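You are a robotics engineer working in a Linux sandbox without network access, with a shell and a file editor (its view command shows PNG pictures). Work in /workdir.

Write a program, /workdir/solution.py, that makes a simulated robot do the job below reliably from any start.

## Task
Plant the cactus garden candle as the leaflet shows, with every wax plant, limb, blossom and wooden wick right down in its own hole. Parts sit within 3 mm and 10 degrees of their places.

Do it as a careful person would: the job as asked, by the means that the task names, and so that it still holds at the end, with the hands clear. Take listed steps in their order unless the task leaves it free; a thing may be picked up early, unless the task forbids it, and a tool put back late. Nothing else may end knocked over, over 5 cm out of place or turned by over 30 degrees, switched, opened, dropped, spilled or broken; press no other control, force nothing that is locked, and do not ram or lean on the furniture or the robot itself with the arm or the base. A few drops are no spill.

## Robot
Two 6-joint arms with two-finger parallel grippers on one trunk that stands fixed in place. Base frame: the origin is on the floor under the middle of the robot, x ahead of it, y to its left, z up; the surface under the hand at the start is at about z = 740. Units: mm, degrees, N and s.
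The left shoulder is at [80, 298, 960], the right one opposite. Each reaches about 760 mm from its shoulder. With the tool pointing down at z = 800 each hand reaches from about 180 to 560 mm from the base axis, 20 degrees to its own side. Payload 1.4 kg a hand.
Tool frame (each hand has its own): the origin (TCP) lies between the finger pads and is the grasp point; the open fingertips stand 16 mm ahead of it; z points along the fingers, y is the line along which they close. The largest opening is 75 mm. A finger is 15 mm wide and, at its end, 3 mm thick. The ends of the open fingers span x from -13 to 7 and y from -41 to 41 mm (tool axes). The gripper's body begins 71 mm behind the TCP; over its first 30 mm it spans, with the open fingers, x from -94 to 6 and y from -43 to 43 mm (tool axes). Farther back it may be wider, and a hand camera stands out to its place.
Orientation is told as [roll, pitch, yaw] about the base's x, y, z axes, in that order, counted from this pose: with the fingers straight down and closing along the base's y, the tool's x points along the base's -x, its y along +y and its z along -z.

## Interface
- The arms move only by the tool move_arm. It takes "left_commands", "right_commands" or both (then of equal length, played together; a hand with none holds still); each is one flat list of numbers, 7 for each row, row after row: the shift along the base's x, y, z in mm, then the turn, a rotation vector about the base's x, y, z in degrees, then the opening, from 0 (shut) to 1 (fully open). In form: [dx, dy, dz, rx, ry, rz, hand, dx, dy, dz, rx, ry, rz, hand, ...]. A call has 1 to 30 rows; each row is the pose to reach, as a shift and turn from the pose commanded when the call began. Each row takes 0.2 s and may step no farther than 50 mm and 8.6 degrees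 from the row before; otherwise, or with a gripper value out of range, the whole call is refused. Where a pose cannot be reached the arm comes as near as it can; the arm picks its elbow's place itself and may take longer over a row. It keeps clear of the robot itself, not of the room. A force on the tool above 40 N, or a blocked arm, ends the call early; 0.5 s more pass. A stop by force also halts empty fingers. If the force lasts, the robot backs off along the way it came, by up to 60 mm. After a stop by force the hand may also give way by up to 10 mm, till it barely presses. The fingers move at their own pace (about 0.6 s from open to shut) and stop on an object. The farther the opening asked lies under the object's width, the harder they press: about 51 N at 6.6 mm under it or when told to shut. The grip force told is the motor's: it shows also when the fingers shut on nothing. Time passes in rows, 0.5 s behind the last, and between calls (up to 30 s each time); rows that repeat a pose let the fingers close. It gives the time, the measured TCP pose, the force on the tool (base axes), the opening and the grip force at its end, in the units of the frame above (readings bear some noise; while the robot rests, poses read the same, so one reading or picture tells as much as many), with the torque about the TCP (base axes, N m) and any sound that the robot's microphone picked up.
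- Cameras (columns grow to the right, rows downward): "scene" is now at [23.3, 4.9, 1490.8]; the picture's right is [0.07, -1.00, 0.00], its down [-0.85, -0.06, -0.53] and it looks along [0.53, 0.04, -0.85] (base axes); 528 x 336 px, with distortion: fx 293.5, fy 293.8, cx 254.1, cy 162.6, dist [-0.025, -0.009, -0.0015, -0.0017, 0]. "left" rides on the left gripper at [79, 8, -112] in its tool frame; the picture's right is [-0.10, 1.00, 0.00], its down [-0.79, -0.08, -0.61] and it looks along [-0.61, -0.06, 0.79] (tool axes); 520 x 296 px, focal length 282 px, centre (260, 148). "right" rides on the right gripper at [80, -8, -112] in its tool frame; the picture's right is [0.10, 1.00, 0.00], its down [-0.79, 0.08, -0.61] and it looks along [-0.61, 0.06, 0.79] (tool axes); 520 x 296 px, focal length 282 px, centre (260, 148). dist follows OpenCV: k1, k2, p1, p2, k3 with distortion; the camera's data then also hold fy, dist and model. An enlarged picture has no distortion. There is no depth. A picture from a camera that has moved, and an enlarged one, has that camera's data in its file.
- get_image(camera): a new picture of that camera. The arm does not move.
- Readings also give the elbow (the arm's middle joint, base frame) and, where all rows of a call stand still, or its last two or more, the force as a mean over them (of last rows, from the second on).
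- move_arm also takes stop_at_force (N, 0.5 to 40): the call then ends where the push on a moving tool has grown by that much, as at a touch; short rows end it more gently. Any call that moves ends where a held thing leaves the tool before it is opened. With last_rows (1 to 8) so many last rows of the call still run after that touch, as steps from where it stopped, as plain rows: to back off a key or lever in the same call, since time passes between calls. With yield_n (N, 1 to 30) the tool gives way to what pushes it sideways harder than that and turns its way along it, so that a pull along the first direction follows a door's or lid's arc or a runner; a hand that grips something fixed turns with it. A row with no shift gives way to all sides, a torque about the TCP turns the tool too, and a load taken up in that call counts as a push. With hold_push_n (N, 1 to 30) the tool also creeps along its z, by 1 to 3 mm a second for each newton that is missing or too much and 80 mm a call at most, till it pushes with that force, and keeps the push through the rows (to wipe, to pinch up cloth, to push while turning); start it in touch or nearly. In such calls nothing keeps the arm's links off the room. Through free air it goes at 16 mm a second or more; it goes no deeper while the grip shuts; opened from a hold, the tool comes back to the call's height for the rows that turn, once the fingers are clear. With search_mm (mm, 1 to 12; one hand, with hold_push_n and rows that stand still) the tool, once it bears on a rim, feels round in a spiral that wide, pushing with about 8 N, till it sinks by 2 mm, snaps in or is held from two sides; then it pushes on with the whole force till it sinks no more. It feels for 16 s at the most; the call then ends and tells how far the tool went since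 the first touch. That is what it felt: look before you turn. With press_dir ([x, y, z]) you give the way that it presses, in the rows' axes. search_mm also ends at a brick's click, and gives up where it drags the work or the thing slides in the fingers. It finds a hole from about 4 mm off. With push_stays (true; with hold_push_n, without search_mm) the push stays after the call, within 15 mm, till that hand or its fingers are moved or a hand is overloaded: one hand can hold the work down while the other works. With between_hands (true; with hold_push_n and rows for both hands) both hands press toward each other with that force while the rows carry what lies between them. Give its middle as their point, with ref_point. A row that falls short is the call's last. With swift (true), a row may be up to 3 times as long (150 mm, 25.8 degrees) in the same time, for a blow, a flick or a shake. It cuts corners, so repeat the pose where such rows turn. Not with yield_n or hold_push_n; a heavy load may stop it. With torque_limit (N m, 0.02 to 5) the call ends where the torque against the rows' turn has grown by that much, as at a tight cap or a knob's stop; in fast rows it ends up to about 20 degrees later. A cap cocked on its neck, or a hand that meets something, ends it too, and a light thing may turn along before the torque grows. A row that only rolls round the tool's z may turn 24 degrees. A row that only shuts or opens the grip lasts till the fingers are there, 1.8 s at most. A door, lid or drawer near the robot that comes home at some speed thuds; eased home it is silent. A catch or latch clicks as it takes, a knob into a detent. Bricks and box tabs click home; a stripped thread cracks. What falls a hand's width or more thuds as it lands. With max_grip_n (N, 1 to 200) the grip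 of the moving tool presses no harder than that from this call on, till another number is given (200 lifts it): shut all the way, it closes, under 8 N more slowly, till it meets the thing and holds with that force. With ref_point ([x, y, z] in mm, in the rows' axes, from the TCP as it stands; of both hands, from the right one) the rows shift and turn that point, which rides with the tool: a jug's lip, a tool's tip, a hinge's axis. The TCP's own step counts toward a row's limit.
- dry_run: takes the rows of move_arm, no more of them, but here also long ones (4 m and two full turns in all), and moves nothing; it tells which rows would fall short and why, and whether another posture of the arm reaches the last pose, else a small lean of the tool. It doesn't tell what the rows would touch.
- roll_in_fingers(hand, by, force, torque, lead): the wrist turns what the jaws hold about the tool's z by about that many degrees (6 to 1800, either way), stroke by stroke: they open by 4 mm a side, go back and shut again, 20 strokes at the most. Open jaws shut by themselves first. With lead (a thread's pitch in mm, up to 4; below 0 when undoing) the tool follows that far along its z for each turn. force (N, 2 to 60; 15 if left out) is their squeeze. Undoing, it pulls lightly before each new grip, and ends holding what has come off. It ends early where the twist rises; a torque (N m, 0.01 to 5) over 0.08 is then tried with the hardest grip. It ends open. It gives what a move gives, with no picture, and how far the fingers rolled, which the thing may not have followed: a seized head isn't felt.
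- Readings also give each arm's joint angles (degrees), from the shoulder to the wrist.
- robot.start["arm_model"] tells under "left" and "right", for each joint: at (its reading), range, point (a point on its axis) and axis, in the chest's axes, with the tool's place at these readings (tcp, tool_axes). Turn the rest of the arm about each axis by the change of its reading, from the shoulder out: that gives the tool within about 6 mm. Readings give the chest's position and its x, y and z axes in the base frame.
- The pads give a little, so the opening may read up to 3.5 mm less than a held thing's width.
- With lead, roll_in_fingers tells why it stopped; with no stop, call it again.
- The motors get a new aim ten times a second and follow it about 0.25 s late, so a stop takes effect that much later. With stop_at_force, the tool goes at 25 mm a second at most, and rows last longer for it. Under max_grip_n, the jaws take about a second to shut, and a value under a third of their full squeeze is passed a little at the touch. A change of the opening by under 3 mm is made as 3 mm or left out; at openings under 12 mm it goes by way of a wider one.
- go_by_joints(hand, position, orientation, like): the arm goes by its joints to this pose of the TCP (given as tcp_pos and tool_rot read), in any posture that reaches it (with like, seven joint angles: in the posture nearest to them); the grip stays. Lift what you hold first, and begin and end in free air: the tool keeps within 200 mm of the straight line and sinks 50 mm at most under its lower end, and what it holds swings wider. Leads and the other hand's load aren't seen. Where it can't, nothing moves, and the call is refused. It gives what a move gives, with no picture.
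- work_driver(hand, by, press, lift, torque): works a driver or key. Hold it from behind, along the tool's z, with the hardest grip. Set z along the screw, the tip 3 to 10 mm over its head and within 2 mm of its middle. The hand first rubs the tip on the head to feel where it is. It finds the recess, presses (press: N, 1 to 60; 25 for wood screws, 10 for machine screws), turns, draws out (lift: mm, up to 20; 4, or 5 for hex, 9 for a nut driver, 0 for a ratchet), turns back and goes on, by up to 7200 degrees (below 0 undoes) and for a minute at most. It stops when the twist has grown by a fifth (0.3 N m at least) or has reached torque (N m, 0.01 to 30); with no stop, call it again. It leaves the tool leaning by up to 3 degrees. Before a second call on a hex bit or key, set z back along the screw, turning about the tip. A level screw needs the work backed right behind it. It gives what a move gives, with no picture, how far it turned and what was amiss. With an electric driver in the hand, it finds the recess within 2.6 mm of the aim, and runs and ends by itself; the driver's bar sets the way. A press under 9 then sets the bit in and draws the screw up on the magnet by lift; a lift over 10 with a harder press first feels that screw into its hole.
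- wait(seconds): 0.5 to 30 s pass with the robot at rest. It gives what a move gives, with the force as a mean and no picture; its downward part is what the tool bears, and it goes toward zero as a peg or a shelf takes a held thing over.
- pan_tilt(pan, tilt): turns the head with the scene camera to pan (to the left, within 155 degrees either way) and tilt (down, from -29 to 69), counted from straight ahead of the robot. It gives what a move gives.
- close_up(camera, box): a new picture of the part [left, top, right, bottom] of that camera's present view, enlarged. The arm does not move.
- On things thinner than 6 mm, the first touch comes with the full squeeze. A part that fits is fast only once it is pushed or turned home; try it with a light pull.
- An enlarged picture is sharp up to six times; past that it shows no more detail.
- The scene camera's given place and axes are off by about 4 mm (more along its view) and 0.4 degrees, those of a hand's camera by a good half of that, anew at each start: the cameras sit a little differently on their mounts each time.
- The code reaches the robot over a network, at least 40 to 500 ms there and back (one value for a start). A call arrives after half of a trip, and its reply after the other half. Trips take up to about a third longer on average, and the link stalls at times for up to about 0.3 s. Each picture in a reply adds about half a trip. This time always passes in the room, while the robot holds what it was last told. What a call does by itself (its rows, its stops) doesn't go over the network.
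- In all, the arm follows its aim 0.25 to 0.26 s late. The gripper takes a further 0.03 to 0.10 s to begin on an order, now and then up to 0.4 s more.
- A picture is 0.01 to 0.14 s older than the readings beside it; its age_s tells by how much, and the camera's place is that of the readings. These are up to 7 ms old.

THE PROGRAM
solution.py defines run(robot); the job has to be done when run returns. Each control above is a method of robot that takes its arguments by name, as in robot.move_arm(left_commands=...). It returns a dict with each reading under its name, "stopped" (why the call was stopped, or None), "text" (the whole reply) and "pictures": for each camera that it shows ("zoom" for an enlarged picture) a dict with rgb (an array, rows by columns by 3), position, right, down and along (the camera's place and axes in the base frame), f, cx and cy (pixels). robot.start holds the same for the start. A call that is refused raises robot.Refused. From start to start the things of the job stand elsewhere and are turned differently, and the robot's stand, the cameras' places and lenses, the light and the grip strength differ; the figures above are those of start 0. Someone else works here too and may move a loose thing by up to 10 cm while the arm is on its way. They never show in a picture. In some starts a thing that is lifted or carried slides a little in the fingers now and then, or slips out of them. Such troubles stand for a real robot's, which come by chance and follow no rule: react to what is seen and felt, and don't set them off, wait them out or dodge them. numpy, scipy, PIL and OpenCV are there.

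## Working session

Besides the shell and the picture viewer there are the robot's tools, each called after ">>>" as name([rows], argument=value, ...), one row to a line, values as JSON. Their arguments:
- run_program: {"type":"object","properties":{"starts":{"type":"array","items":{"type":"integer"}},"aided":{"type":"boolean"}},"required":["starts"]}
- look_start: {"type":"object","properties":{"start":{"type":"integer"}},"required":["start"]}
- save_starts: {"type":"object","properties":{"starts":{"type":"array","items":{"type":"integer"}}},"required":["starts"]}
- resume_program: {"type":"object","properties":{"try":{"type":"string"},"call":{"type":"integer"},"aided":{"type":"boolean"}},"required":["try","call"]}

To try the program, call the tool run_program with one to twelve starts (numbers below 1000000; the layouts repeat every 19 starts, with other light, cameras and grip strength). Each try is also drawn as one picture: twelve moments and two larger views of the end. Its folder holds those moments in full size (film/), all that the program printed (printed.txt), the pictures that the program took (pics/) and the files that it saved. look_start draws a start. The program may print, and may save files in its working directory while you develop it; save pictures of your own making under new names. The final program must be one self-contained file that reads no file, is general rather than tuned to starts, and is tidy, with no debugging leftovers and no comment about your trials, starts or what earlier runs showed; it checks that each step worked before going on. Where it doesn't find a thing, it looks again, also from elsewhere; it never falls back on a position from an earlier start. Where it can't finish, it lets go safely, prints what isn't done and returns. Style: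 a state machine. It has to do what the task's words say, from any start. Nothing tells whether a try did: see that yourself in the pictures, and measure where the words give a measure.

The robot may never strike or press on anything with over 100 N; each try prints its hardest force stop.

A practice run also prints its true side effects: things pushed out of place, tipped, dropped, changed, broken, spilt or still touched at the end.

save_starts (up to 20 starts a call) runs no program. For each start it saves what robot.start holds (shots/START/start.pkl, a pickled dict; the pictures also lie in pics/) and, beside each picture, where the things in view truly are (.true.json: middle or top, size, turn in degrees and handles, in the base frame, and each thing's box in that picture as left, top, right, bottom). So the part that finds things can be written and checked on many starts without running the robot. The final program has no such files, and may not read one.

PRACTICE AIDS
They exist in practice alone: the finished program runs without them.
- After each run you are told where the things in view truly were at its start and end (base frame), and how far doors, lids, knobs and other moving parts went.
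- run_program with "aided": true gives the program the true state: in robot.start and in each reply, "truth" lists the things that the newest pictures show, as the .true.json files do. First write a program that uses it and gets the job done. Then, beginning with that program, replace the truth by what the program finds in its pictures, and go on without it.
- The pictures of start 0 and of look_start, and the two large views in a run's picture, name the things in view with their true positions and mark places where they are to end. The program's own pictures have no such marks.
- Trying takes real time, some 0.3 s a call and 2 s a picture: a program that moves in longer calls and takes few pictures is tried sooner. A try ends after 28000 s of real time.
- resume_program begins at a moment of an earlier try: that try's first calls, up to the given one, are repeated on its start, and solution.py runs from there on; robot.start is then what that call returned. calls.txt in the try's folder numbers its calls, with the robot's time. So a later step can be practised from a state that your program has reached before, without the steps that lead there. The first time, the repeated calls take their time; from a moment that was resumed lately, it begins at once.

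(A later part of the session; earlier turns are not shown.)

```bash
cd /workdir && cat src/80_job.py src/dev3.py src/dev4.py tmp/e.py
```

```text
GRIP_FORCE = 20.0
ATTEMPTS = 5


def peg_length(part):
    return -SOLIDS[part.kind][0].corners[:, 2].min()


class Job:
    """The state machine. Each state is a method that gives the next one."""

    def __init__(self, robot):
        self.room, self.goals = Room(robot), leaflet_goals()
        self.goal, self.part, self.way, self.grasp = None, None, None, None
        self.moves, self.troubles, self.inspections = 0, 0, 0

    def run(self):
        state = self.get_ready
        while state:
            try:
                state = state()
            except (Trouble, self.room.link.robot.Refused) as trouble:
                print(f"{self.part or 'start'}: {trouble}")
                state = self.recover

    # -- states
    def get_ready(self):
        for hand in self.room.hands:
            hand.grip(FULL_OPENING)
            hand.travel([PARKING[hand.name]])
        self.room.find_board()
        for hand in self.room.hands:
            self.room.calibrate(hand)
            self.room.go(hand, PARKING[hand.name])
        return self.take_stock

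    def take_stock(self):
        self.room.park()
        self.room.audit()
        self.room.survey()
        for goal in self.goals:
            if goal.part and not (goal.ready() and goal.holds(goal.part.pose, 6, 20)):
                goal.part = None
        return self.choose

    def choose(self):
        loose = [part for part in self.room.lying() if all(goal.part is not part for goal in self.goals)]
        waiting = [goal for goal in self.goals if not goal.part and goal.ready() and goal.failures < ATTEMPTS]
        if not waiting:
            return self.finish
        self.goal = min(waiting, key=lambda goal: (goal.step, goal.failures))
        ways = [(self.planner(part).from_rest(), part) for part in loose if str(part) == self.goal.name]
        self.way, self.part = min(ways, key=lambda entry: entry[0].cost, default=(Way(), None))
        if self.way.hand is None:
            self.goal.failures += 1
            return self.choose
        return self.pick

    def pick(self):
        hand = self.way.hand
        if not self.seize(hand, self.way.grasp, self.way.width):
            self.part.pose = None
            return self.take_stock
        hand.glide(LIFT * UP)
        return self.check_hold

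    def check_hold(self):
        if not self.refit_held(self.room.observe(self.part.points(), self.part), 3, 7):
            raise Trouble("it is not seen in the fingers")
        return self.plan_on

    def plan_on(self):
        self.way = self.planner(self.part).from_hand(self.holder(), self.grasp)
        if self.way.hand is None:
            raise Trouble("it cannot be planted from this grasp")
        return self.hand_over if self.way.target is None else self.line_up

    def hand_over(self):
        giver = self.holder()
        self.room.go(giver, self.way.meeting)
        if not self.seize(giver.other, self.way.next_grasp, self.way.next_width):
            raise Trouble("it is not seen between the hands")
        self.let_go(giver)
        return self.check_hold

    def line_up(self):
        hand, room = self.holder(), self.room
        room.go(hand, hand.solve(self.tool_over(LIFT))[0])
        hand.creep(self.tool_over(peg_length(self.part) + 7), 6 * UP, fresh=True)
        views = self.look_at_seat([hand.other])
        views += self.look_at_seat([hand.other], views)
        self.find_seat(views)
        if not self.refit_held(views, 3, 7):
            raise Trouble("it is not seen over its hole")
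        return self.insert

    def insert(self):
        hand, peg = self.holder(), peg_length(self.part)
        for _ in range(3):
            if np.linalg.norm(hand.creep(self.tool_over(peg + 4), 6 * UP)[:2]) < 0.9:
                break
        hand.creep_on(self.tool_over(0))
        for force, sway in ((1.5, 0), (2.5, 3), (4, 4.5), (5, 6)):
            hand.press(self.tool_over(0), self.seat()[:3, 3], force, sway)
            if self.part.pose[2, 3] < self.seat()[2, 3] + 1.5:
                break
        hand.press(self.tool_over(max(self.part.pose[2, 3] - self.seat()[2, 3], 0)), self.seat()[:3, 3], 0.5)
        views = self.look_at_seat([])
        if not self.refit_held(views, 2, 5) or not same_place(self.part.kind, self.part.pose, self.seat(), 4, 10):
            raise Trouble("it has not gone into its hole")
        return self.release

    def release(self):
        seat = self.seat()
        self.let_go(self.holder())
        self.part.pose = seat
        if not self.room.refit(self.part, self.look_at_seat([]), 2, 5):
            self.part.pose = None
        elif same_place(self.part.kind, self.part.pose, seat, 2.5, 9):
            self.part.pose = seat
            if self.goal.holds(seat, 3, 10):
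                self.goal.part = self.part
                print(f"{self.part}: planted")
        return self.take_stock

    def recover(self):
        self.troubles += 1
        if self.goal:
            self.goal.failures += 1
        if self.troubles > 25:
            return None
        hand = self.holder()
        if hand and hand.read("finger_gap") > hand.width / 2 - 1.5:
            if self.goal.failures >= ATTEMPTS:
                return None
            hand.glide(20 * UP)
            return self.check_hold
        if hand:
            hand.part, self.part.pose = None, None
            hand.glide(20 * UP)
        return self.take_stock

    def finish(self):
        self.room.park()
        for goal in self.goals:
            if not goal.part:
                print(f"Not done: the {goal.name} is not planted.")

    # -- what the states share
    def holder(self):
        return next((hand for hand in self.room.hands if hand.part), None)

    def planner(self, part):
        return Planner(self.room, part, self.goal.poses(part.kind), self.goal.failures)

    def seat(self):
        """The pose that the held part is to get, which follows the part that it is set on."""
        return self.way.target

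    def tool_over(self, height):
        return shifted(self.seat(), height * UP) @ inverse(self.holder().hold)

    def look_at_seat(self, movers, before=()):
        points = np.vstack([self.part.points(), apply(self.seat(), np.repeat(CROSS * [25, 25, 0], 4, axis=0))])
        peg = apply(self.part.pose, [(0, 0, -depth) for depth in (3, 5, 7, 9)])
        return self.room.observe(points, self.part, movers, 15, np.vstack([peg, self.seat()[:3, 3] + UP]), before)

    def find_seat(self, views):
        """Mends the views by a planted part near the seat, and the seat by the part that it is on."""
        X = self.way.target[:3, 3]
        if self.goal.carrier and self.goal.holds(self.way.target, 3, 10):
            carrier = self.goal.carrier.part
            before = carrier.pose
            if not self.room.refit(carrier, views, 0.3, np.array([1, 1, 2]), about=frame(p=before[:3, 3])):
                raise Trouble(f"the {carrier} is not seen")
            self.way.target = shifted(self.way.target, apply(carrier.pose @ inverse(before), X) - X)

    def refit_held(self, views, shift, turn):
        hand = self.holder()
        about = frame(hand.tool()[:3, :3], apply(hand.tool(), [0, 0, 8]))
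        slack = min([view.slack for view in views if view.hand is hand], default=2.0)
        return self.room.refit(self.part, views, np.array([shift, slack + 0.5, shift]), np.array([0.6, 1, 0.6]) * turn, 2 * shift, about)

    def seize(self, hand, grasp, width):
        """Closes a hand on the part, unless that is not seen where it was thought to be."""
        room, part = self.room, self.part
        hand.grip(opened(width, TAKING))
        room.go(hand, hand.solve(backed(part.pose @ grasp, STANDOFF))[0])
        before, tool = part.pose, part.pose @ grasp
        start = -10 * tool[:3, 2]
        hand.creep(backed(tool, STANDOFF - 10), start, fresh=True)
        views = room.observe(part.points(), part)
        found = self.refit_held(views, 2, 5) if hand.other.part else room.refit(part, views, np.array([1.5, 1.5, 0.8]), 4)
        if not found or not same_place(part.kind, part.pose, before, 7, 12):
            hand.glide(start)
            return False
        tool = frame(tool[:3, :3], (part.pose @ grasp)[:3, 3])
        for _ in range(3):
            if np.linalg.norm(hand.creep(tool, start)) < 1.5:
                break
        hand.grip(0, max_grip_n=GRIP_FORCE)
        if not -6 < hand.read("finger_gap") - width < 4:
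            hand.grip(opened(width, TAKING))
            hand.glide(-STANDOFF * tool[:3, 2])
            raise Trouble("the fingers have not closed on it")
        self.grasp = inverse(part.pose) @ tool
        hand.part, hand.hold, hand.width = part, inverse(self.grasp), width
        hand.carry()
        return True

    def let_go(self, hand):
        """Opens a hand as far as there is room, and draws it back along its fingers."""
        tool, openings = hand.tool(), opened(hand.width, np.array([LEAVING, 5.5, 8, 11, 15]))
        q = hand.solve(backed(tool, 0))[0]
        clear = hand.room(np.array([q] * len(openings)), self.room.terrain(), 0, openings) > 0
        hand.part = None
        hand.grip(openings[max(np.argmin(np.append(clear, False)) - 1, 0)])
        hand.glide(-STANDOFF * tool[:3, 2])


def run(robot):
    Job(robot).run()


import pickle, os, time
np.set_printoptions(precision=2,suppress=True,linewidth=190)
START=int(os.getcwd().split('start')[-1]) if 'start' in os.getcwd() else -1
CENTRES=[(563,80),(613,-70),(513,80),(613,-20),(513,-70),(563,80),(613,80),(513,30),(563,-20),(513,-20),(613,-20),(613,-20),(513,-120),(563,-20),(613,-20),(563,-120),(563,30),(513,-70),(563,-20)]
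C0=np.array([*CENTRES[START%19],0.])
LOG=[]
def pack(v):
    d={k:x for k,x in v.__dict__.items() if k not in('chroma','robot','nearest','plain')}
    if hasattr(v,'robot'): d['robot_poses']=np.array([p for s,p in v.robot])
    return d
def keep(tag,v,**k): LOG.append(dict(tag=tag,v=pack(v) if v is not None else None,**k)); return v
def save(): pickle.dump(LOG,open('log.pkl','wb'))
def tool(p,az=0,lean=0,roll=0): return frame(tool_turn(az,lean,roll),p)
def setup(robot):
    room=Room(robot); t=time.process_time()
    for h in room.hands: h.travel([PARKING[h.name]])
    room.find_board()
    for h in room.hands:
        m=h.mount.copy(); room.calibrate(h); room.go(h,PARKING[h.name])
        pass
    return room
KIND={'large barrel cactus':('large barrel','green'),'small barrel cactus':('small barrel','teal'),'tall cactus trunk':('trunk','green'),'large cactus pad':('large pad','lime'),'small cactus pad':('small pad','lime'),'wooden wick':('wick','brown'),'cactus arm':('arm','green'),
 'purple rosette':('leafy rosette','purple'),'white rosette':('pale rosette','white'),'green rosette':('plump rosette','green'),'blue rosette':('plump rosette','blue'),'red rosette':('rose','red'),'pink blossom':('blossom','pink'),'yellow blossom':('blossom','yellow'),'orange blossom':('blossom','orange')}
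import glob
def start_truth():
    truth=pickle.load(open(glob.glob(f'/workdir/runs/00[89]_start{START%19}/log.pkl')[0],'rb'))[-1]['truth']
    return [t for t in truth if t['name']!='wooden wick']+[dict(name='wooden wick',centre=C0+(-150,y,769),size=[12,2,34],tilt=0,yaw=-90,foot_top_z=[752,786]) for y in (-275,-350)]
def box_centre(p):
    c=np.vstack([s.corners for s in SOLIDS[p.kind]]); return apply(p.pose,(c.min(0)+c.max(0))/2)
def compare(room,truth,loud=False):
    for t in truth:
        if t['name'] not in KIND: continue
        P=[p for p in room.parts if (p.kind,p.colour)==KIND[t['name']] and p.pose is not None]
        X=np.array(t['centre'])-C0
        if not P: print('MISSING',t['name'],X); continue
        p=min(P,key=lambda p:np.linalg.norm(box_centre(p)-X)); d=box_centre(p)-X; tilt=np.degrees(np.arccos(np.clip(p.pose[2,2],-1,1)))
        if loud or np.abs(d).max()>2 or abs(tilt-t['tilt'])>5 or p.merit<0.55: print(t['name'],X,'d',d,'tilt',t['tilt'],'%.0f merit %.2f'%(tilt,p.merit))
def state(room):
    return dict(leaflet=room.leaflet[0][1],base=room.link.base,head=(room.head.calibration.errors,room.head.wide.given),parts=[(p.pose,p.merit) for p in room.parts],
        hands={h.name:dict(e=h.calibration.errors,doubt=h.calibration.doubt,mount=h.mount,given=h.given_mount,aim=h.aim) for h in room.hands})
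REFUSED=[]
def accepts(self,rows):
    R=rows[::-(len(rows) // 30 + 1)][:30][::-1]
    try: text=self.link.call("dry_run", **self.commands(R))['text']
    except self.link.robot.Refused as e: text='fall short REFUSED '+str(e)
    if 'fall short' in text:
        REFUSED.append((self.name,self.aim,np.array(R),text)); pickle.dump(REFUSED,open('refused.pkl','wb'))
    return 'fall short' not in text
Hand.accepts=accepts


# ---- dev harness: logging of states, fits and creeps; checkpoints for resume
import copy
TRACE=open('trace.txt','w'); CALLS=[0]; FITS=[]; T0=time.time()
def note(*a):
    print(*a,file=TRACE,flush=True)
_call=Link.call
def call(self,name,**k):
    CALLS[0]+=1; r=_call(self,name,**k)
    if 'truth' in r: self.truth=r['truth']
    if name=='move_arm' and (r['stopped'] or 'sound' in r['text'] or 'thud' in r['text'] or 'click' in r['text']): note('   !!',r['stopped'],[l for l in r['text'].split('\n') if 'sound' in l or 'thud' in l or 'click' in l])
    return r
Link.call=call
def rel(A,B):
    D=inverse(A)@B; return '%s %s'%(D[:3,3].round(1),np.degrees(rotvec(D[:3,:3])).round(1))
_fit_part=fit_part; LAST=[None]
def fit_part(*a,**k):
    LAST[0]=_fit_part(*a,**k); return LAST[0]
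_refit=Room.refit
def refit(self,part,views,*a,**k):
    before=part.pose; packed=[pack(v) for v in views]; others=[(p.kind,p.colour,p.pose) for p in self.parts]; sl=[v.slack for v in views]
    for d in packed: d['hand']=d['hand'].name if d['hand'] else None
    ok=_refit(self,part,views,*a,**k); f=LAST[0]
    if not views: note('   refit NO VIEWS'); return ok
    D=f.pose@inverse(before)
    note('   refit#%d %s %s agree %.2f clash %.2f spill %.2f moved'%(len(FITS),part,ok,f.agree,f.clash,f.spill),(f.pose[:3,3]-before[:3,3]).round(1),np.degrees(rotvec(D[:3,:3])).round(1),
         ' '.join('%s(%.1f)%s'%(v.hand.name[0] if v.hand else 's',s,m.round(1)) for v,s,m in zip(views,sl,f.shifts)))
    FITS.append(1); os.makedirs('fits',exist_ok=True)
    for d in packed: d['rgb']=cv2.imencode('.png',d['rgb'])[1]
    pickle.dump(dict(views=packed,part=self.parts.index(part),before=before,after=f.pose,shifts=f.shifts,parts=others,args=a,kw=k,leaflet=self.leaflet[0][1],ok=ok),open('fits/%03d.pkl'%(len(FITS)-1),'wb'))
    return ok
Room.refit=refit
def wrap(cls,name):
    f=getattr(cls,name)
    def g(self,*a,**k):
        r=f(self,*a,**k); note('   ',self.name[0],name,r.round(1) if r is not None else a[0],'gap',self.read('finger_gap') if name=='grip' else '','F',self.read('wrist_force')); return r
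    setattr(cls,name,g)
wrap(Hand,'creep')
_press=Hand.press
def press(self,T,at,force,sway=0):
    _press(self,T,at,force,sway); note('    press',force,sway,'part at',(self.part.pose[:3,3]-at).round(1) if self.part else '','F',self.read('wrist_force'))
Hand.press=press
KLOG=[]
_send=Hand.send
def send(self,rows,**k):
    _send(self,rows,**k); KLOG.append((self.name,self.aim,self.joints(),self.read('wrist_force'),self.read('torque'))); pickle.dump(KLOG,open('k.pkl','wb'))
Hand.send=send
_grip=Hand.grip
def grip(self,o,**k):
    _grip(self,o,**k)
    if o==0: note('    closed',self.name,self.read('finger_gap'),self.read('gripper_force'))
Hand.grip=grip
def light(v):
    w=View.__new__(View); w.f,w.centre,w.pose,w.given,w.size,w.cast,w.slack=v.f,v.centre,v.pose,v.given,v.size,v.cast,v.slack; return w.__dict__
def heavy(d):
    w=View.__new__(View); w.__dict__.update(d); return w
def calstate(c): return dict(errors=c.errors,doubt=c.doubt,sightings=[(r,light(v),X,s) for r,v,X,s in c.sightings])
def setcal(c,d): c.errors,c.doubt,c.sightings=d['errors'],d['doubt'],[(r,heavy(v),X,s) for r,v,X,s in d['sightings']]
def checkpoint(job,name):
    r=job.room; idx=lambda p: None if p is None else r.parts.index(p)
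    S=state(r); S.update(calls=CALLS[0],name=name,free=r.link.free,readings={k:v for k,v in r.link.readings.items() if k not in('pictures','truth')},tools=r.link.tools,
        headcal=calstate(r.head.calibration),wide=light(r.head.wide),goals=[(idx(g.part),g.failures) for g in job.goals],goal=job.goals.index(job.goal) if job.goal else None,part=idx(job.part),
        grasp=job.grasp,way=job.way and dict(job.way.__dict__,hand=job.way.hand and job.way.hand.name),
        more={h.name:dict(cal=calstate(h.calibration),part=idx(h.part),**{k:getattr(h,k) for k in('opening','hold','width','cast','lag','side','play')}) for h in r.hands})
    os.makedirs('cp',exist_ok=True); pickle.dump(S,open('cp/%d.pkl'%CALLS[0],'wb'))
def restore(robot,path):
    S=pickle.load(open(path,'rb')); robot_start=robot.start
    class Shim:
        Refused=robot.Refused; start=pickle.load(open(glob.glob('/workdir/shots/*/start.pkl')[0],'rb'))
    job=Job(Shim()); r=job.room; r.link.robot=robot; r.link.readings=S['readings']; r.link.tools=S['tools']; r.link.base=S['base']; r.link.free=S['free']; r.wary=False
    r.leaflet=[(LEAFLET[0],S['leaflet'])]; setcal(r.head.calibration,S['headcal']); r.head.wide=heavy(S['wide']); CALLS[0]=S['calls']
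    P=lambda k: None if k is None else r.parts[k]
    for p,(T,m) in zip(r.parts,S['parts']): p.pose,p.merit=T,m
    for h in r.hands:
        d=S['hands'][h.name]; h.mount,h.given_mount,h.aim=d['mount'],d['given'],d['aim']; m=dict(S['more'][h.name]); setcal(h.calibration,m.pop('cal')); h.part=P(m.pop('part')); h.__dict__.update(m)
    for g,(k,f) in zip(job.goals,S['goals']): g.part,g.failures=P(k),f
    job.goal=None if S['goal'] is None else job.goals[S['goal']]; job.part=P(S['part']); job.grasp=S.get('grasp',S['way'] and S['way']['grasp'])
    if S['way']: job.way=Way(**dict(S['way'],hand=next((h for h in r.hands if h.name==S['way']['hand']),None)))
    return job,S['name']
def lean(T): return np.degrees(np.arccos(-T[2,2]))
def drive(job,name,stop=lambda job,name:False):
    state=getattr(job,name); t0=time.process_time()
    while state and not stop(job,state.__name__):
        name=state.__name__
        if name in('choose','line_up','hand_over'): checkpoint(job,name)
        w=job.way; extra=''
        if name=='pick': extra='%s %s cost %.1f lean %.0f w %.0f at %s tilt %.0f'%(job.part,w.hand.name,w.cost,lean(job.part.pose@w.grasp),w.width,job.part.pose[:3,3].round(0),np.degrees(np.arccos(job.part.pose[2,2].clip(-1,1))))
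        if name=='line_up': extra='cost %.1f lean %.0f to %s'%(w.cost,lean(w.target@w.grasp),w.target[:3,3].round(0))
        if name=='hand_over': extra='cost %.1f w %.0f'%(w.cost,w.next_width)
        note('%s @%d t%.0f cpu%.0f'%(name,CALLS[0],job.room.link.readings['t'],time.process_time()-t0),extra)
        try: state=state()
        except (Trouble,job.room.link.robot.Refused) as trouble:
            note('   TROUBLE',trouble); print(job.part,name,trouble,'@',CALLS[0]); state=job.recover
    print('planted',sum(g.part is not None for g in job.goals),'missing',[g.name for g in job.goals if not g.part],'real %.0f cpu %.0f'%(time.time()-T0,time.process_time()-t0))
_print=print
def print(*a,**k):
    if 'file' in k or not str(a[0]).endswith(': planted'): _print(*a,**k)
def run(robot):
    path=open('/workdir/tmp/resume.txt').read().strip() if robot.start['t']>1 else None
    job,name=restore(robot,path) if path else (Job(robot),'get_ready')
    drive(job,name,STOP)
def STOP(job,name): return job.troubles>8
```

```bash
cd /workdir && ls; ls tmp; ls runs | tail -20; ls runs/029_start9 | head -30; cat tmp/f.py; cat tmp/cp.py; cat tmp/lib.py
```

```text
build.sh
mont.py
old
pics
runs
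shots
show.py
solution.py
src
start0
tmp
a.png
b.png
ba.py
ba2.py
ba3.py
ba4.py
ba5.py
ba6.py
ba7.py
ba8.py
c1.py
cal.py
cal2.py
cal3.py
cal4.py
cp.py
dry.py
e.py
e2.py
e_collect.py
e_survey.py
f.py
fits.pkl
g.py
k.py
lib.py
o.png
o1.py
o1.txt
o2.py
o2.txt
o3.py
obs.pkl
obs2.pkl
obs3.pkl
obs4.pkl
p1.py
p2.py
pk.py
ps.txt
q.py
r.py
resume.txt
shape.py
t1.py
t2.py
t3.py
t4.py
t5.py
t6.py
t7.py
t8.py
t_cal.py
top.py
tt.py
v1.py
v2.py
v3.py
v4.py
023_start5
024_start10
024_start11
024_start12
024_start13
024_start14
024_start16
024_start17
024_start18
024_start5
024_start6
024_start8
024_start9
025_start0
025_start1
026_start0
027_start8
027_start9
028_start9
029_start9
calls.txt
cp
film
film.png
fits
k.pkl
pics
printed.txt
solution.py
trace.txt
exec(open('tmp/lib.py').read())
def loadfit(run,k):
    F=pickle.load(open(f'runs/{run}/fits/{k:03d}.pkl','rb')); V=[]
    for d in F['views']:
        d=dict(d); d['rgb']=cv2.imdecode(d['rgb'],1); v=asview(d); v.robot=list(zip(ROBOT_SOLIDS,v.robot_poses)); V.append(v)
    r=Room.__new__(Room); r.parts=[Part(*e) for e in KIT]; r.hands=[]; r.leaflet=[(LEAFLET[0],F['leaflet'])]
    for p,e in zip(r.parts,F['parts']): p.pose=e[2]
    return F,V,r,r.parts[F['part']]
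def show(run,k,n=300,extra=None,rad=None):
    F,V,r,p=loadfit(run,k); ims=[]
    for v,s in zip(V,F['shifts']):
        X=apply(F['after'],MIDDLES[p.kind]); sight=r.sight(v,p.colour,p.middle(),p)
        im=draw(v,[]); im=tint(v,sight,im) if TINT else im
        v.pose=shifted(v.pose,-v.pose[:3,:2]@s)
        im=draw(v,[(s_,F['after']) for s_ in SOLIDS[p.kind]],(0,255,255),im)
        im=crop(im,v,X,rad or SIZES[p.kind]/2+6,n); cv2.putText(im,'%d %s'%(k,str(v.hand)[0]),(3,14),0,0.5,(0,0,255),1); ims.append(im)
    return ims
TINT=True
if __name__=='__main__':
    ims=[]
    for a in sys.argv[2:]:
        if a=='-': TINT=False
        else: ims+=show(sys.argv[1],int(a))
    c=min(len(ims),4); ims+=[np.zeros_like(ims[0])]*(-len(ims)%c)
    cv2.imwrite('tmp/o.png',np.vstack([np.hstack(ims[i:i+c]) for i in range(0,len(ims),c)]))
import os,sys
os.chdir('/workdir'); exec(open('tmp/lib.py').read())
_k=KIND
exec(open('src/dev3.py').read()); exec(open('src/dev4.py').read().replace("open('trace.txt','w')","sys.stdout"))
def load(run,n):
    job,name=restore(FakeRobot(),f'runs/{run}/cp/{n}.pkl'); return job,job.room,name
import pickle,time,sys,glob,re
sys.path.insert(0,'/workdir')
for f in sorted(glob.glob('/workdir/src/[0-9]*.py')): exec(compile(open(f).read(),f,'exec'))
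from mont import mont,scatter
np.set_printoptions(precision=2,suppress=True,linewidth=190)
def asview(d):
    v=View.__new__(View); v.cast=0j; v.__dict__.update(d); return v
def loadlog(run):
    L=pickle.load(open(f'/workdir/runs/{run}/log.pkl','rb'))
    for l in L:
        if isinstance(l,dict) and l.get('v'): l['v']=asview(l['v'])
    return L
def rectify(v,F,xr,yr,s=8,grid=5):
    """picture of the plane z=0 of frame F; x right, y up"""
    xs=np.arange(xr[0],xr[1],1/s); ys=np.arange(yr[1],yr[0],-1/s)
    X=np.stack([*np.meshgrid(xs,ys),np.zeros((len(ys),len(xs)))],-1)
    uv=v.project(apply(F,X.reshape(-1,3))).reshape(len(ys),len(xs),2).astype(np.float32)-0.5
    im=cv2.remap(np.ascontiguousarray(v.rgb[...,::-1]),uv,None,cv2.INTER_CUBIC)
    im=(255*(im/255.)**0.7).astype(np.uint8); o=im.copy()
    for x in range(int(np.ceil(xr[0]/grid))*grid,int(xr[1]),grid):
        c=int((x-xr[0])*s); cv2.line(o,(c,0),(c,len(ys)),(255,0,0),1); cv2.putText(im,str(x),(c+1,10),0,0.35,(0,0,200),1); cv2.putText(o,str(x),(c+1,10),0,0.35,(0,0,200),1)
    for y in range(int(np.ceil(yr[0]/grid))*grid,int(yr[1]),grid):
        r=int((yr[1]-y)*s); cv2.line(o,(0,r),(len(xs),r),(255,0,0),1); cv2.putText(im,str(y),(0,r-1),0,0.35,(0,0,200),1); cv2.putText(o,str(y),(0,r-1),0,0.35,(0,0,200),1)
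    return cv2.addWeighted(im,0.7,o,0.3,0)
def draw(v,bodies,col=(0,255,255),im=None,gamma=0.7):
    if im is None: im=np.ascontiguousarray((255*(v.rgb[...,::-1]/255.)**gamma).astype(np.uint8))
    for s,T in bodies:
        uv=v.project(apply(T,s.corners))-0.5
        cv2.polylines(im,[cv2.convexHull((np.clip(uv,-3000,3000)*16).astype(np.int32))],True,col,1,cv2.LINE_AA,4)
    return im
KIND={'large barrel cactus':('large barrel','green'),'small barrel cactus':('small barrel','teal'),'tall cactus trunk':('trunk','green'),'large cactus pad':('large pad','lime'),'small cactus pad':('small pad','lime'),'wooden wick':('wick','brown'),'cactus arm':('arm','green'),
 'purple rosette':('leafy rosette','purple'),'white rosette':('pale rosette','white'),'green rosette':('plump rosette','green'),'blue rosette':('plump rosette','blue'),'red rosette':('rose','red'),'pink blossom':('blossom','pink'),'yellow blossom':('blossom','yellow'),'orange blossom':('blossom','orange')}
def tint(v,sight,im):
    im=im.copy(); 
    for m,c in ((sight.inside,(255,0,255)),):
        e=m&~morph(m,cv2.MORPH_ERODE,1); im[e]=c
    u=~sight.inside&~sight.outside; im[u]=(im[u]*0.6+np.array([100,0,0])).astype(np.uint8)
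    return im
ROBOT_SOLIDS=[s for h in SIDE for s in LINKS+[b for b,_ in gripper(h,np.eye(4),0)]]
_load=loadlog
def loadlog(run):
    L=_load(run)
    for l in L:
        if isinstance(l,dict) and l.get('v') and hasattr(l['v'],'robot_poses'): l['v'].robot=list(zip(ROBOT_SOLIDS,l['v'].robot_poses))
    return L
def crop(im,v,X,r,n=300):
    c=v.project(X); s=v.scale(X); k=n/2/(r*s)
    im=cv2.warpAffine(im,np.array([[k,0,n/2-k*c[0]],[0,k,n/2-k*c[1]]]),(n,n),flags=cv2.INTER_LINEAR)
    return np.ascontiguousarray(im[::-1,::-1]) if v.size[0]==520 else im
def fakeroom(L):
    r=Room.__new__(Room); r.parts=[Part(*e) for e in KIT]; r.hands=[]; r.leaflet=[(LEAFLET[0],L[0]['leaflet'])]; r.wary=False; r.terrains={}
    r.link=type('L',(),{})(); r.link.base=L[0]['base']; return r
def groups(L):
    G={}
    for l in L:
        if l['tag']=='part': G.setdefault(tuple(l['X']),[]).append(l)
    return list(G.values())

class FakeRobot:
    class Refused(Exception): pass
    def __init__(s):
        s.start=pickle.load(open(glob.glob('/workdir/shots/*/start.pkl')[0],'rb'))
    def dry_run(s,**k): return dict(text='ok')
def stateroom(run,name='state.pkl'):
    S=pickle.load(open(f'/workdir/runs/{run}/{name}','rb')); r=Room(FakeRobot()); r.wary=False
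    r.link.base=S['base']; r.leaflet=[(LEAFLET[0],S['leaflet'])]
    for p,(T,m) in zip(r.parts,S['parts']): p.pose,p.merit=T,m
    for h in r.hands:
        d=S['hands'][h.name]; h.calibration.errors=d['e']; h.calibration.doubt=d['doubt']; h.mount=d['mount']; h.given_mount=d['given']; put(h,PARKING[h.name])
    return r
def put(h,q):
    h.aim=np.array(q,float); h.link.tools[h.name]=forward(h.name,h.aim)
    if h.part: h.part.pose=h.tool()@h.hold
```

View /workdir/start0/pics/000_scene.png

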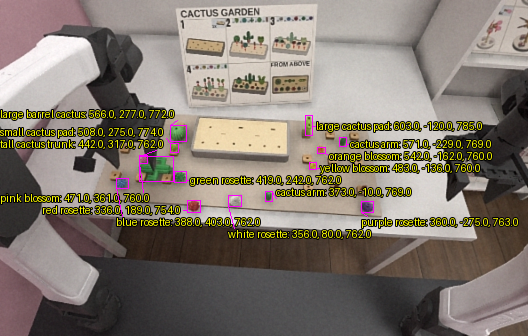

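```bash
cd /workdir && ls pics old | head -40; cat runs/029_start9/trace.txt | cut -c1-170 | head -150
```

```text
old:
dev0.py
kin0.py

pics:
choose @541 t837 cpu0 
pick @541 t837 cpu1 brown wick right cost 1.0 lean 37 w 12 at [-150. -275.  763.] tilt 1
    r creep [-0.6  0.6 -0.3] gap  F [-1.8, -0.1, 0.4]
   refit#0 brown wick True agree 0.83 clash 0.00 spill 0.00 moved [0.7 0.2 0.4] [-0.3  0.7  0.1] r(0.4)[0.  0.1]
    r creep [ 1.2 -0.1  1.2] gap  F [-0.7, -0.1, 0.4]
    r creep [-0.7 -0.2  0.3] gap  F [-1.1, 0.4, 1.3]
    closed right 11.0 22.0
check_hold @551 t862 cpu1 
   refit#1 brown wick True agree 0.51 clash 0.00 spill 0.00 moved [0.5 0.3 0.4] [ 0.4 -0.9 -0. ] r(0.4)[0. 0.]
plan_on @553 t862 cpu1 
line_up @553 t862 cpu1 cost 0.2 lean 37 to [  2.  55. 783.]
    r creep [1.4 0.5 3.2] gap  F [-2.0, -0.3, 0.3]
   refit#2 brown wick True agree 0.46 clash 0.00 spill 0.00 moved [-2.2  0.   1. ] [-0.2 -0.1  1.9] l(0.4)[-0.   0.1] r(0.4)[ 0.1 -0.1] l(0.4)[0. 0.]
insert @564 t876 cpu1 
    r creep [0.6 0.8 3. ] gap  F [2.7, 3.5, 1.6]
    r creep [ 0.6  0.4 -0.1] gap  F [0.1, -0.1, -0.4]
    press 1.5 0 part at [-0.3  0.2  2. ] F [0.0, -0.2, 1.7]
    press 2.5 3 part at [-1.1  1.   0.1] F [-0.3, -1.0, 3.6]
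    press 0.5 0 part at [-0.4  0.4  1.2] F [0.6, 0.8, 0.8]
   refit#3 brown wick True agree 0.12 clash 0.00 spill 0.00 moved [ 1.2  0.  -0.3] [-0.1 -1.5 -0. ] l(0.4)[ 0. -0.] r(0.4)[ 0. -0.]
release @573 t900 cpu2 
   refit#4 brown wick True agree 0.90 clash 0.00 spill 0.00 moved [ 0.6  0.2 -0.1] [ 0.6 -0.7  2.3] l(0.4)[-0.1 -0. ] r(0.4)[-0.   0.1]
take_stock @578 t906 cpu2 
choose @586 t920 cpu3 
pick @586 t920 cpu3 brown wick right cost 1.7 lean 37 w 12 at [-150. -350.  763.] tilt 0
    r creep [0.7 0.1 1.3] gap  F [-1.1, 0.3, 1.1]
   refit#5 brown wick True agree 0.83 clash 0.00 spill 0.00 moved [ 0.6 -0.1  0.3] [0.2 0.3 0.1] r(0.4)[-0.   0.1]
    r creep [-0.3 -0.1 -0.9] gap  F [-0.2, -0.1, 1.1]
    closed right 11.0 18.4
check_hold @595 t943 cpu3 
   refit#6 brown wick True agree 0.52 clash 0.00 spill 0.00 moved [ 0.   0.3 -0.6] [-0.1 -1.2  0.4] r(0.4)[ 0.1 -0. ]
plan_on @597 t943 cpu3 
line_up @597 t943 cpu3 cost 0.2 lean 37 to [  2. -48. 783.]
    r creep [1.8 0.8 1.6] gap  F [-1.0, 0.8, -0.2]
   refit#7 brown wick True agree 0.44 clash 0.00 spill 0.00 moved [-1.7 -0.1  0.7] [0.  0.7 0.1] l(0.4)[-0.  0.] r(0.4)[ 0. -0.] s(1.0)[0.1 0.1] l(0.4)[0. 0.]
insert @609 t957 cpu4 
    r creep [1.  1.1 1.8] gap  F [-0.1, -0.2, 0.9]
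    r creep [0.2 0.7 1.3] gap  F [0.7, -1.1, 0.8]
    press 1.5 0 part at [ 1.3  0.8 10.3] F [-0.9, 0.4, 5.1]
    press 2.5 3 part at [0.1 1.1 0.6] F [-1.8, -0.7, 2.4]
    press 0.5 0 part at [0.2 1.4 1.1] F [-0.7, -0.4, -0.1]
   refit#8 brown wick True agree 0.15 clash 0.00 spill 0.00 moved [ 0.  -0.   0.1] [ 0.  -0.6  0. ] l(0.4)[0. 0.] r(0.4)[ 0. -0.]
release @618 t981 cpu4 
   refit#9 brown wick True agree 0.90 clash 0.00 spill 0.00 moved [ 0.6  0.  -0.6] [ 0.3 -0.5  0.4] l(0.4)[-0.2 -0.1] r(0.4)[-0.1  0.2]
take_stock @623 t988 cpu4 
choose @631 t1001 cpu5 
pick @631 t1001 cpu7 teal small barrel left cost 0.5 lean 30 w 37 at [ 77. 283. 757.] tilt 0
    l creep [-0.5  1.3  0.1] gap  F [-0.8, 1.0, 0.5]
   refit#10 teal small barrel True agree 0.57 clash 0.00 spill 0.00 moved [ 0.3 -0.3  0.5] [ 0.1 -1.6 -0.7] l(0.4)[-0.1  0. ] s(1.0)[-0.2 -0.5]
    l creep [ 0.3  0.3 -0.6] gap  F [-0.2, 0.6, -0.6]
    closed left 34.4 16.3
check_hold @641 t1025 cpu7 
   refit#11 teal small barrel True agree 0.39 clash 0.00 spill 0.00 moved [-0.3 -0.  -1. ] [ 2.3 -1.9 -0.5] l(2.0)[ 1.  -0.3] s(1.0)[0.4 0. ]
plan_on @644 t1025 cpu7 
line_up @644 t1025 cpu7 cost 0.1 lean 27 to [-32.  20. 783.]
    l creep [1.  0.4 1.9] gap  F [0.7, 0.3, 0.6]
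   refit#12 teal small barrel True agree 0.36 clash 0.00 spill 0.00 moved [-0.8  0.4 -0.6] [3.6 2.6 1.9] l(0.4)[-0.   0.4] r(0.5)[-0.1  0.4] s(1.0)[ 0.  -0.3] r(0.5)[ 0.2
insert @655 t1039 cpu8 
    l creep [ 1.1 -0.5  1.5] gap  F [-0.8, 0.7, 0.0]
    l creep [-1.1 -1.1 -1. ] gap  F [-4.1, 3.3, -0.2]
    l creep [0.5 0.4 0.8] gap  F [0.0, 1.6, 0.1]
    press 1.5 0 part at [0.7 1.9 0.9] F [0.6, 0.4, 0.2]
    press 0.5 0 part at [0.4 1.3 0.3] F [-0.6, 0.8, 0.8]
   refit#13 teal small barrel True agree 0.30 clash 0.00 spill 0.00 moved [ 0.8 -0.6 -0.1] [-1.2 -0.9  0.6] l(0.4)[0.  0.1] r(0.5)[-0.1 -0.2]
release @664 t1059 cpu8 
   refit#14 teal small barrel True agree 0.52 clash 0.00 spill 0.00 moved [ 0.1 -0.5  0.2] [-1.5  1.1  0.2] l(0.4)[-0.  -0.1] r(0.5)[ 0. -0.] s(1.0)[ 0.1 -0.9]
take_stock @670 t1065 cpu8 
choose @678 t1079 cpu9 
pick @678 t1079 cpu10 purple leafy rosette right cost 1.7 lean 30 w 31 at [-109. -245.  757.] tilt 0
    r creep [0.2 0.5 1.3] gap  F [-1.1, -0.1, -0.3]
   refit#15 purple leafy rosette True agree 0.81 clash 0.00 spill 0.00 moved [0.6 1.2 0.7] [-0.4  0.9  1.4] r(0.4)[0.1 0.2]
    r creep [ 0.5  0.1 -0.3] gap  F [-0.8, -0.2, 0.5]
    closed right 27.7 16.2
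check_hold @687 t1100 cpu10 
   refit#16 purple leafy rosette True agree 0.47 clash 0.00 spill 0.00 moved [-1.1  0.1  1.9] [-0.4 -0.7  1.3] r(0.4)[0.1 0. ]
plan_on @689 t1100 cpu10 
line_up @689 t1100 cpu10 cost 2.9 lean 30 to [-34. 112. 783.]
    r creep [1.2 1.3 2.6] gap  F [-1.2, -0.3, 1.5]
   refit#17 purple leafy rosette True agree 0.21 clash 0.00 spill 0.00 moved [-0.5 -0.2 -0.8] [ 0.9 -0.5  0.7] l(0.5)[0.  0.1] r(2.0)[-0.2  1.1] l(0.4)[ 0.  -0.1]
insert @703 t1121 cpu10 
    r creep [ 1.4 -0.2  2.8] gap  F [3.9, 3.7, 0.1]
    r creep [ 1.2 -0.3 -0.3] gap  F [-5.7, -4.6, 0.7]
    r creep [0.9 1.5 2.4] gap  F [0.5, 0.7, 0.6]
    press 1.5 0 part at [0.2 0.5 1.1] F [0.3, 0.2, 2.6]
    press 0.5 0 part at [0.5 0.2 1.6] F [0.3, 1.1, 0.4]
   refit#18 purple leafy rosette True agree 0.13 clash 0.00 spill 0.00 moved [-0.4  0.3 -0. ] [ 0.4 -0.9  0.5] l(0.4)[0. 0.] r(0.4)[ 0.1 -0. ]
release @712 t1138 cpu11 
   refit#19 purple leafy rosette True agree 0.69 clash 0.01 spill 0.00 moved [-0.2  0.5  1.1] [ 0.5  2.6 -1.1] l(0.4)[0.1 0.3] r(0.4)[ 0.  -0.2]
take_stock @718 t1144 cpu11 
choose @726 t1158 cpu12 
pick @726 t1158 cpu12 green plump rosette right cost 1.7 lean 23 w 31 at [-212.   30.  757.] tilt 0
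    r creep [-1.4 -0.1  0.9] gap  F [-0.3, -1.0, -0.7]
   refit#20 green plump rosette True agree 0.84 clash 0.00 spill 0.02 moved [ 0.  -0.3  0.1] [-0.6  0.6 -1.2] r(2.0)[-0.4  0.5]
    r creep [ 0.9 -0.  -1.1] gap  F [-0.5, -0.4, 0.7]
    closed right 27.4 17.0
check_hold @735 t1181 cpu12 
   refit#21 green plump rosette True agree 0.39 clash 0.00 spill 0.00 moved [-0.6 -0.3  0.2] [ 0.6  0.3 -1.7] r(2.0)[ 0.1 -0. ]
plan_on @738 t1181 cpu12 
line_up @738 t1181 cpu12 cost 1.4 lean 23 to [-34.  68. 783.]
    r creep [0.9 0.9 2.9] gap  F [2.2, 2.9, -0.1]
   refit#22 green plump rosette True agree 0.19 clash 0.00 spill 0.00 moved [-0.3 -0.3 -0.1] [-0.4  0.2  1.5] l(0.5)[-0.  0.] r(2.0)[-0.8 -0.1] s(1.0)[0.1 0.1] l(2.0)[ 1.
insert @754 t1202 cpu13 
    r creep [0.1 0.2 0.5] gap  F [0.9, 0.7, 0.9]
    press 1.5 0 part at [-0.3 -0.4  0.5] F [0.1, -0.1, 3.2]
    press 0.5 0 part at [-0.6  0.2  0.7] F [0.6, 0.5, 1.1]
   refit#23 green plump rosette False agree 0.07 clash 0.00 spill 0.00 moved [-0.3 -1.5  0.7] [-1.8  1.1  0.2] l(2.0)[-0.4 -0.3] r(2.0)[1.3 0.5] s(1.0)[ 0.4 -0.2]
   TROUBLE it has not gone into its hole
recover @762 t1214 cpu13 
check_hold @763 t1219 cpu13 
   refit#24 green plump rosette True agree 0.15 clash 0.00 spill 0.00 moved [-1.1 -0.9  0.7] [1.8 1.4 2. ] l(2.0)[ 0.2 -0.6] r(2.0)[0.3 1. ] s(1.0)[0.3 0.1]
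plan_on @768 t1219 cpu14 
line_up @768 t1219 cpu14 cost 3.6 lean 23 to [-34.  68. 783.]
    r creep [1.3 0.6 2.2] gap  F [-0.2, 0.2, -0.5]
   refit#25 green plump rosette False agree 0.10 clash 0.00 spill 0.00 moved [ 0.4 -0.5 -0.5] [-0.1  0.5  2. ] l(2.0)[ 0.5 -0. ] r(2.0)[0.6 0.3] s(1.0)[ 0.3 -0.2] l(2.0)[
   TROUBLE it is not seen over its hole
recover @780 t1234 cpu14 
check_hold @781 t1238 cpu14 
   refit#26 green plump rosette True agree 0.27 clash 0.00 spill 0.00 moved [ 0.4  0.6 -0.8] [-0.2 -0.1  1.9] l(2.0)[ 0.  -1.9] r(0.4)[0.1 0. ] s(1.0)[ 0.3 -0.3]
plan_on @785 t1238 cpu14 
line_up @785 t1238 cpu14 cost 2.9 lean 23 to [-34.  68. 783.]
    r creep [2.5 1.3 4. ] gap  F [-2.4, -2.2, 0.8]
   refit#27 green plump rosette True agree 0.19 clash 0.00 spill 0.00 moved [-0.  -0.8  0.2] [-0.7  0.5  5.3] l(2.0)[0.1 0.2] r(2.0)[ 0.3 -0.2] s(1.0)[ 0.3 -0.2] l(2.0)[ 
insert @797 t1252 cpu15 
    r creep [1.2 0.6 2.5] gap  F [-3.5, -3.1, 0.6]
    r creep [ 0.4  0.9 -0.2] gap  F [-2.6, -3.3, 0.1]
    r creep [-0.2 -0.5  0.9] gap  F [-0.1, 0.1, 0.6]
    press 1.5 0 part at [-0.1  0.2  7.6] F [-1.4, -2.3, 4.1]
    press 2.5 3 part at [-1.4  0.2  1.3] F [2.7, 2.6, 1.4]
    press 0.5 0 part at [-0.1 -1.2  1.6] F [-1.2, -1.3, -0.7]
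   refit#28 green plump rosette False agree 0.09 clash 0.00 spill 0.00 moved [ 0.7  0.2 -0.1] [-0.4 -0.8  0.3] l(2.0)[ 0.1 -0.9] r(2.0)[0.7 0.7] s(1.0)[ 0.2 -0.2]
   TROUBLE it has not gone into its hole
recover @808 t1277 cpu15 
check_hold @809 t1282 cpu15 
   refit#29 green plump rosette True agree 0.13 clash 0.00 spill 0.00 moved [-0.6  0.1  0.3] [ 0.6 -0.2  0.3] l(2.0)[ 0.3 -0.5] r(2.0)[-0.   1.2] s(1.0)[0.2 0.2]
plan_on @814 t1282 cpu16 
line_up @814 t1282 cpu16 cost 3.6 lean 23 to [-34.  68. 783.]
    r creep [ 1.  -0.7  2. ] gap  F [5.0, 4.2, -0.3]
   refit#30 green plump rosette True agree 0.16 clash 0.00 spill 0.00 moved [ 0.7  0.1 -0.6] [-0.9 -1.3  2.2] l(2.0)[ 1.3 -1.5] r(2.0)[ 0.3 -0.2] s(1.0)[ 0.3 -0.2] l(2.0)
insert @831 t1306 cpu17 
    r creep [0.3 1.1 1.3] gap  F [4.6, 3.0, 0.3]
    r creep [1.2 0.4 1.5] gap  F [-3.0, -2.4, 0.3]
    r creep [-0.1 -0.2  0.1] gap  F [-1.4, -1.8, -0.3]
    press 1.5 0 part at [-0.1  0.4  1.3] F [0.4, 0.6, 2.4]
    press 0.5 0 part at [-0.6  0.   1.5] F [-2.4, -1.2, -0.1]
   refit#31 green plump rosette True agree 0.20 clash 0.00 spill 0.00 moved [-0.8 -1.4  0.5] [-2.3  1.8  2.4] l(2.0)[0. 0.] r(2.0)[-0.1  0.2] s(1.0)[0.1 0.1]
release @841 t1324 cpu17 
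   refit#32 green plump rosette True agree 0.57 clash 0.00 spill 0.00 moved [-0.1  0.2  0.5] [-0.2 -2.  -1.3] l(2.0)[-0.9  0.1] r(2.0)[0.7 1. ] s(1.0)[ 0.2 -0.1]
take_stock @847 t1331 cpu17 
choose @855 t1346 cpu18 
pick @855 t1346 cpu19 red rose right cost 0.8 lean 15 w 31 at [-198.  168.  757.] tilt 0
```

```bash
cd /workdir && grep -n "white" runs/029_start9/trace.txt | head -3; sed -n '/pick.*white/,$p' runs/029_start9/trace.txt | cut -c1-190 | head -90
```

```text
210:pick @987 t1567 cpu26 white pale rosette right cost 1.4 lean 0 w 31 at [-112. -188.  757.] tilt 0
212:   refit#46 white pale rosette False agree 0.00 clash 0.36 spill 0.00 moved [13.7 -5.2  2.4] [0.5 5.7 1.1] r(0.4)[-0.5  0.6] s(1.0)[ 1.  -2.8]
215:pick @1146 t1787 cpu52 white pale rosette right cost 8.0 lean 16 w 31 at [-107. -131.  766.] tilt 171
pick @987 t1567 cpu26 white pale rosette right cost 1.4 lean 0 w 31 at [-112. -188.  757.] tilt 0
    r creep [ 0.8 -1.   1.1] gap  F [3.2, -0.4, -1.7]
   refit#46 white pale rosette False agree 0.00 clash 0.36 spill 0.00 moved [13.7 -5.2  2.4] [0.5 5.7 1.1] r(0.4)[-0.5  0.6] s(1.0)[ 1.  -2.8]
take_stock @996 t1585 cpu26 
choose @1146 t1787 cpu49 
pick @1146 t1787 cpu52 white pale rosette right cost 8.0 lean 16 w 31 at [-107. -131.  766.] tilt 171
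    r creep [1.8 0.1 1.3] gap  F [0.1, -0.6, 0.1]
   refit#47 white pale rosette True agree 0.31 clash 0.05 spill 0.00 moved [-0.6 -0.1 -0.2] [-2.2 -3.4  3.6] r(2.0)[-0.2 -1. ] s(1.0)[0.  0.2]
    r creep [0.4 0.2 1. ] gap  F [-0.1, -0.5, 0.8]
    closed right 27.4 16.3
check_hold @1158 t1823 cpu52 
   refit#48 white pale rosette True agree 0.35 clash 0.00 spill 0.00 moved [-0.2  0.6  2.1] [2.4 0.3 0. ] r(2.0)[0.2 1. ]
plan_on @1160 t1823 cpu52 
hand_over @1160 t1823 cpu54 cost 7.0 w 31
    l creep [ 0.3 -0.5  0.8] gap  F [1.0, 0.4, -0.4]
   refit#49 white pale rosette True agree 0.21 clash 0.00 spill 0.01 moved [ 0.4 -0.6  0.4] [-0.4 -0.2  1.5] l(2.0)[ 0.5 -0.5] r(0.4)[0.  0.1] s(1.0)[-0.5  0.3]
    l creep [-0.6  0.6 -0.7] gap  F [3.8, 0.9, -1.0]
    closed left 27.7 16.6
check_hold @1176 t1856 cpu54 
   refit#50 white pale rosette True agree 0.19 clash 0.00 spill 0.01 moved [2.5 3.7 0.8] [-8.2  2.2  3.1] l(2.0)[ 1.1 -1.8] r(2.0)[-2.5  3.1] s(1.0)[-1.3 -0.3]
plan_on @1182 t1856 cpu55 
line_up @1182 t1856 cpu55 cost 5.1 lean 47 to [-150. -200.  763.]
    l creep [-0.1 -0.5  2.3] gap  F [-0.4, -0.7, 1.1]
   refit#51 white pale rosette True agree 0.30 clash 0.01 spill 0.01 moved [-0.4 -2.7  0.9] [ 4.1 -2.2  1.4] l(2.0)[2.  5.5] r(2.0)[ 0.4 -2.5] r(0.4)[-0.1 -0.1]
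insert @1198 t1888 cpu56 
    l creep [-0.8  0.4 -0.1] gap  F [-0.1, -0.9, 0.9]
    l creep [-0.1 -0.  -0.9] gap  F [0.3, 0.2, 0.0]
    press 1.5 0 part at [-0.8 -3.6  5.9] F [0.0, 0.6, 2.3]
    press 2.5 3 part at [-0.1 -2.9  5.4] F [0.0, 1.1, 4.5]
    press 4 4.5 part at [-1.8 -2.6  2.5] F [0.7, 1.2, 5.2]
    press 5 6 part at [-2.7 -2.7  1.5] F [-0.2, 1.4, 6.2]
    press 0.5 0 part at [-1.  -2.   2.9] F [-0.9, 0.0, 0.2]
   refit#52 white pale rosette True agree 0.16 clash 0.00 spill 0.00 moved [-0.4 -0.7 -2.2] [ 0.8 -1.2 -0. ] l(2.0)[-0.5 -1.7] r(0.4)[-0.  0.]
release @1210 t1924 cpu56 
   refit#53 white pale rosette True agree 0.77 clash 0.00 spill 0.00 moved [-0.1  0.4  1.5] [2.2 0.2 0.2] l(2.0)[ 0.3 -2.6] r(0.4)[ 0.2 -0.1] s(1.0)[ 0.9 -0.4]
take_stock @1216 t1931 cpu57 
choose @1225 t1946 cpu58 
pick @1225 t1946 cpu58 white pale rosette right cost 1.4 lean 0 w 31 at [-150. -200.  763.] tilt 0
    r creep [1.2 0.  1.4] gap  F [-0.2, 0.0, -0.7]
   refit#54 white pale rosette True agree 0.82 clash 0.00 spill 0.00 moved [0.9 0.5 0.9] [ 2.3 -2.8 -0.7] r(0.4)[0.1 0.2] s(1.0)[ 0.8 -0.2]
    r creep [-0.  -0.1  0.1] gap  F [-0.1, -0.2, 0.8]
    closed right 27.9 16.7
check_hold @1235 t1968 cpu58 
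   refit#55 white pale rosette True agree 0.46 clash 0.00 spill 0.00 moved [ 1.7 -0.2  1.5] [-0.9 -4.6 -1.3] r(0.4)[ 0. -0.] s(1.0)[ 0.2 -0.4]
plan_on @1238 t1968 cpu59 
line_up @1238 t1968 cpu59 cost 3.2 lean 8 to [ -34. -114.  783.]
    r creep [-0.4 -0.2  1.8] gap  F [0.6, 1.0, 0.8]
   refit#56 white pale rosette True agree 0.35 clash 0.00 spill 0.01 moved [ 0.7  1.7 -0.6] [ 6.   0.3 -0.6] l(2.0)[ 1.9 -2.2] r(2.0)[ 1.2 -0.3] l(2.0)[-0.6  0.5]
insert @1251 t1991 cpu59 
    r creep [ 0.9  0.8 -0.1] gap  F [0.0, -0.8, 1.2]
    r creep [ 0.4 -0.4  0.9] gap  F [2.0, 1.7, 0.2]
    press 1.5 0 part at [ 0.4 -0.2  8.2] F [-0.3, 1.3, 3.9]
    press 2.5 3 part at [0.8 0.1 7.7] F [-0.3, 0.6, 4.9]
    press 4 4.5 part at [0.9 1.2 7.5] F [1.2, 2.1, 7.0]
    press 5 6 part at [0.2 4.2 1.2] F [1.9, 2.1, 6.6]
    press 0.5 0 part at [0.6 2.3 2. ] F [0.5, 1.8, 1.1]
   refit#57 white pale rosette True agree 0.26 clash 0.00 spill 0.00 moved [0.4 0.  1.3] [ 0.4  0.4 -0.6] l(2.0)[0.3 1.4] r(2.0)[ 0. -1.]
   TROUBLE it has not gone into its hole
recover @1262 t2026 cpu60 
check_hold @1263 t2031 cpu60 
   refit#58 white pale rosette True agree 0.23 clash 0.00 spill 0.00 moved [-0.8  0.2  0.9] [-0.4 -0.3  0.4] l(2.0)[-0.2  0.3] r(2.0)[0.5 0.2]
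plan_on @1266 t2031 cpu60 
line_up @1266 t2031 cpu60 cost 6.2 lean 14 to [-150. -200.  763.]
    r creep [ 0.9 -0.4  1. ] gap  F [-0.6, -0.4, 1.3]
   refit#59 white pale rosette True agree 0.33 clash 0.00 spill 0.01 moved [ 1.1 -0.7  0.7] [ 0.3  1.5 -2.1] l(2.0)[-0.3  0.6] r(2.0)[ 0.7 -1.2] s(1.0)[ 0.1 -0.9] l(2.0)[-0.  -1.7]
insert @1285 t2069 cpu63 
    r creep [0.7 1.  1.4] gap  F [0.4, -0.1, 0.9]
    r creep [-0.8 -1.  -0.9] gap  F [0.1, -0.8, 0.1]
    r creep [1.3 0.9 0.8] gap  F [2.8, 1.1, -0.8]
    press 1.5 0 part at [-0.5 -0.4 10.2] F [0.9, -0.8, 6.7]
    press 2.5 3 part at [-0.7  0.2 10. ] F [-0.7, -0.9, 7.5]
    press 4 4.5 part at [-0.5 -0.1  9.9] F [0.5, -0.6, 8.4]
    press 5 6 part at [-0.5 -0.2  9.8] F [2.1, -1.2, 10.0]
    press 0.5 0 part at [-1.5 -0.2 11.3] F [2.0, -0.2, 0.8]
   refit#60 white pale rosette True agree 0.36 clash 0.00 spill 0.00 moved [ 0.5 -0.1 -0. ] [ 0.3 -0.8 -1. ] l(2.0)[-0.3 -0.6] r(2.0)[ 0.3 -0.1] s(1.0)[-0.  -0.3]
   TROUBLE it has not gone into its hole
recover @1298 t2108 cpu64 
check_hold @1299 t2113 cpu64 
   refit#61 white pale rosette True agree 0.27 clash 0.00 spill 0.00 moved [-0.4 -0.3  0. ] [ 0.1  0.8 -1.5] l(2.0)[-0.4  0.2] r(0.4)[ 0. -0.] s(1.0)[ 0.3 -0.2]
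plan_on @1303 t2113 cpu64 
line_up @1303 t2113 cpu64 cost 6.7 lean 12 to [-150. -200.  763.]
    r creep [2.  0.1 2.3] gap  F [-0.3, -0.4, 1.5]
   refit#62 white pale rosette True agree 0.33 clash 0.00 spill 0.00 moved [ 2.6 -0.2 -0.9] [-0.2 -2.4 -0.6] l(2.0)[-0.4 -0.4] r(2.0)[ 0.4 -1.6] s(1.0)[ 0.1 -0.8] l(2.0)[-0.5 -1.1]
insert @1315 t2129 cpu65 
    r creep [ 0.5 -0.2  0.1] gap  F [-1.6, -0.5, -0.8]
    press 1.5 0 part at [ 0.2 -0.4  9. ] F [-0.6, 0.4, 5.5]
    press 2.5 3 part at [0.9 0.4 8.9] F [3.9, -1.0, 5.8]
    press 4 4.5 part at [ 1.  -0.1  8.5] F [0.0, 0.2, 7.4]
    press 5 6 part at [1.7 0.1 8.4] F [3.9, -0.5, 7.5]
    press 0.5 0 part at [0.1 0.1 9.4] F [1.7, 0.0, 2.0]
```

```bash
cd /workdir && export OMP_NUM_THREADS=1 && python tmp/f.py 029_start9 - 56 51 62 59
```

```text
(no output)
```

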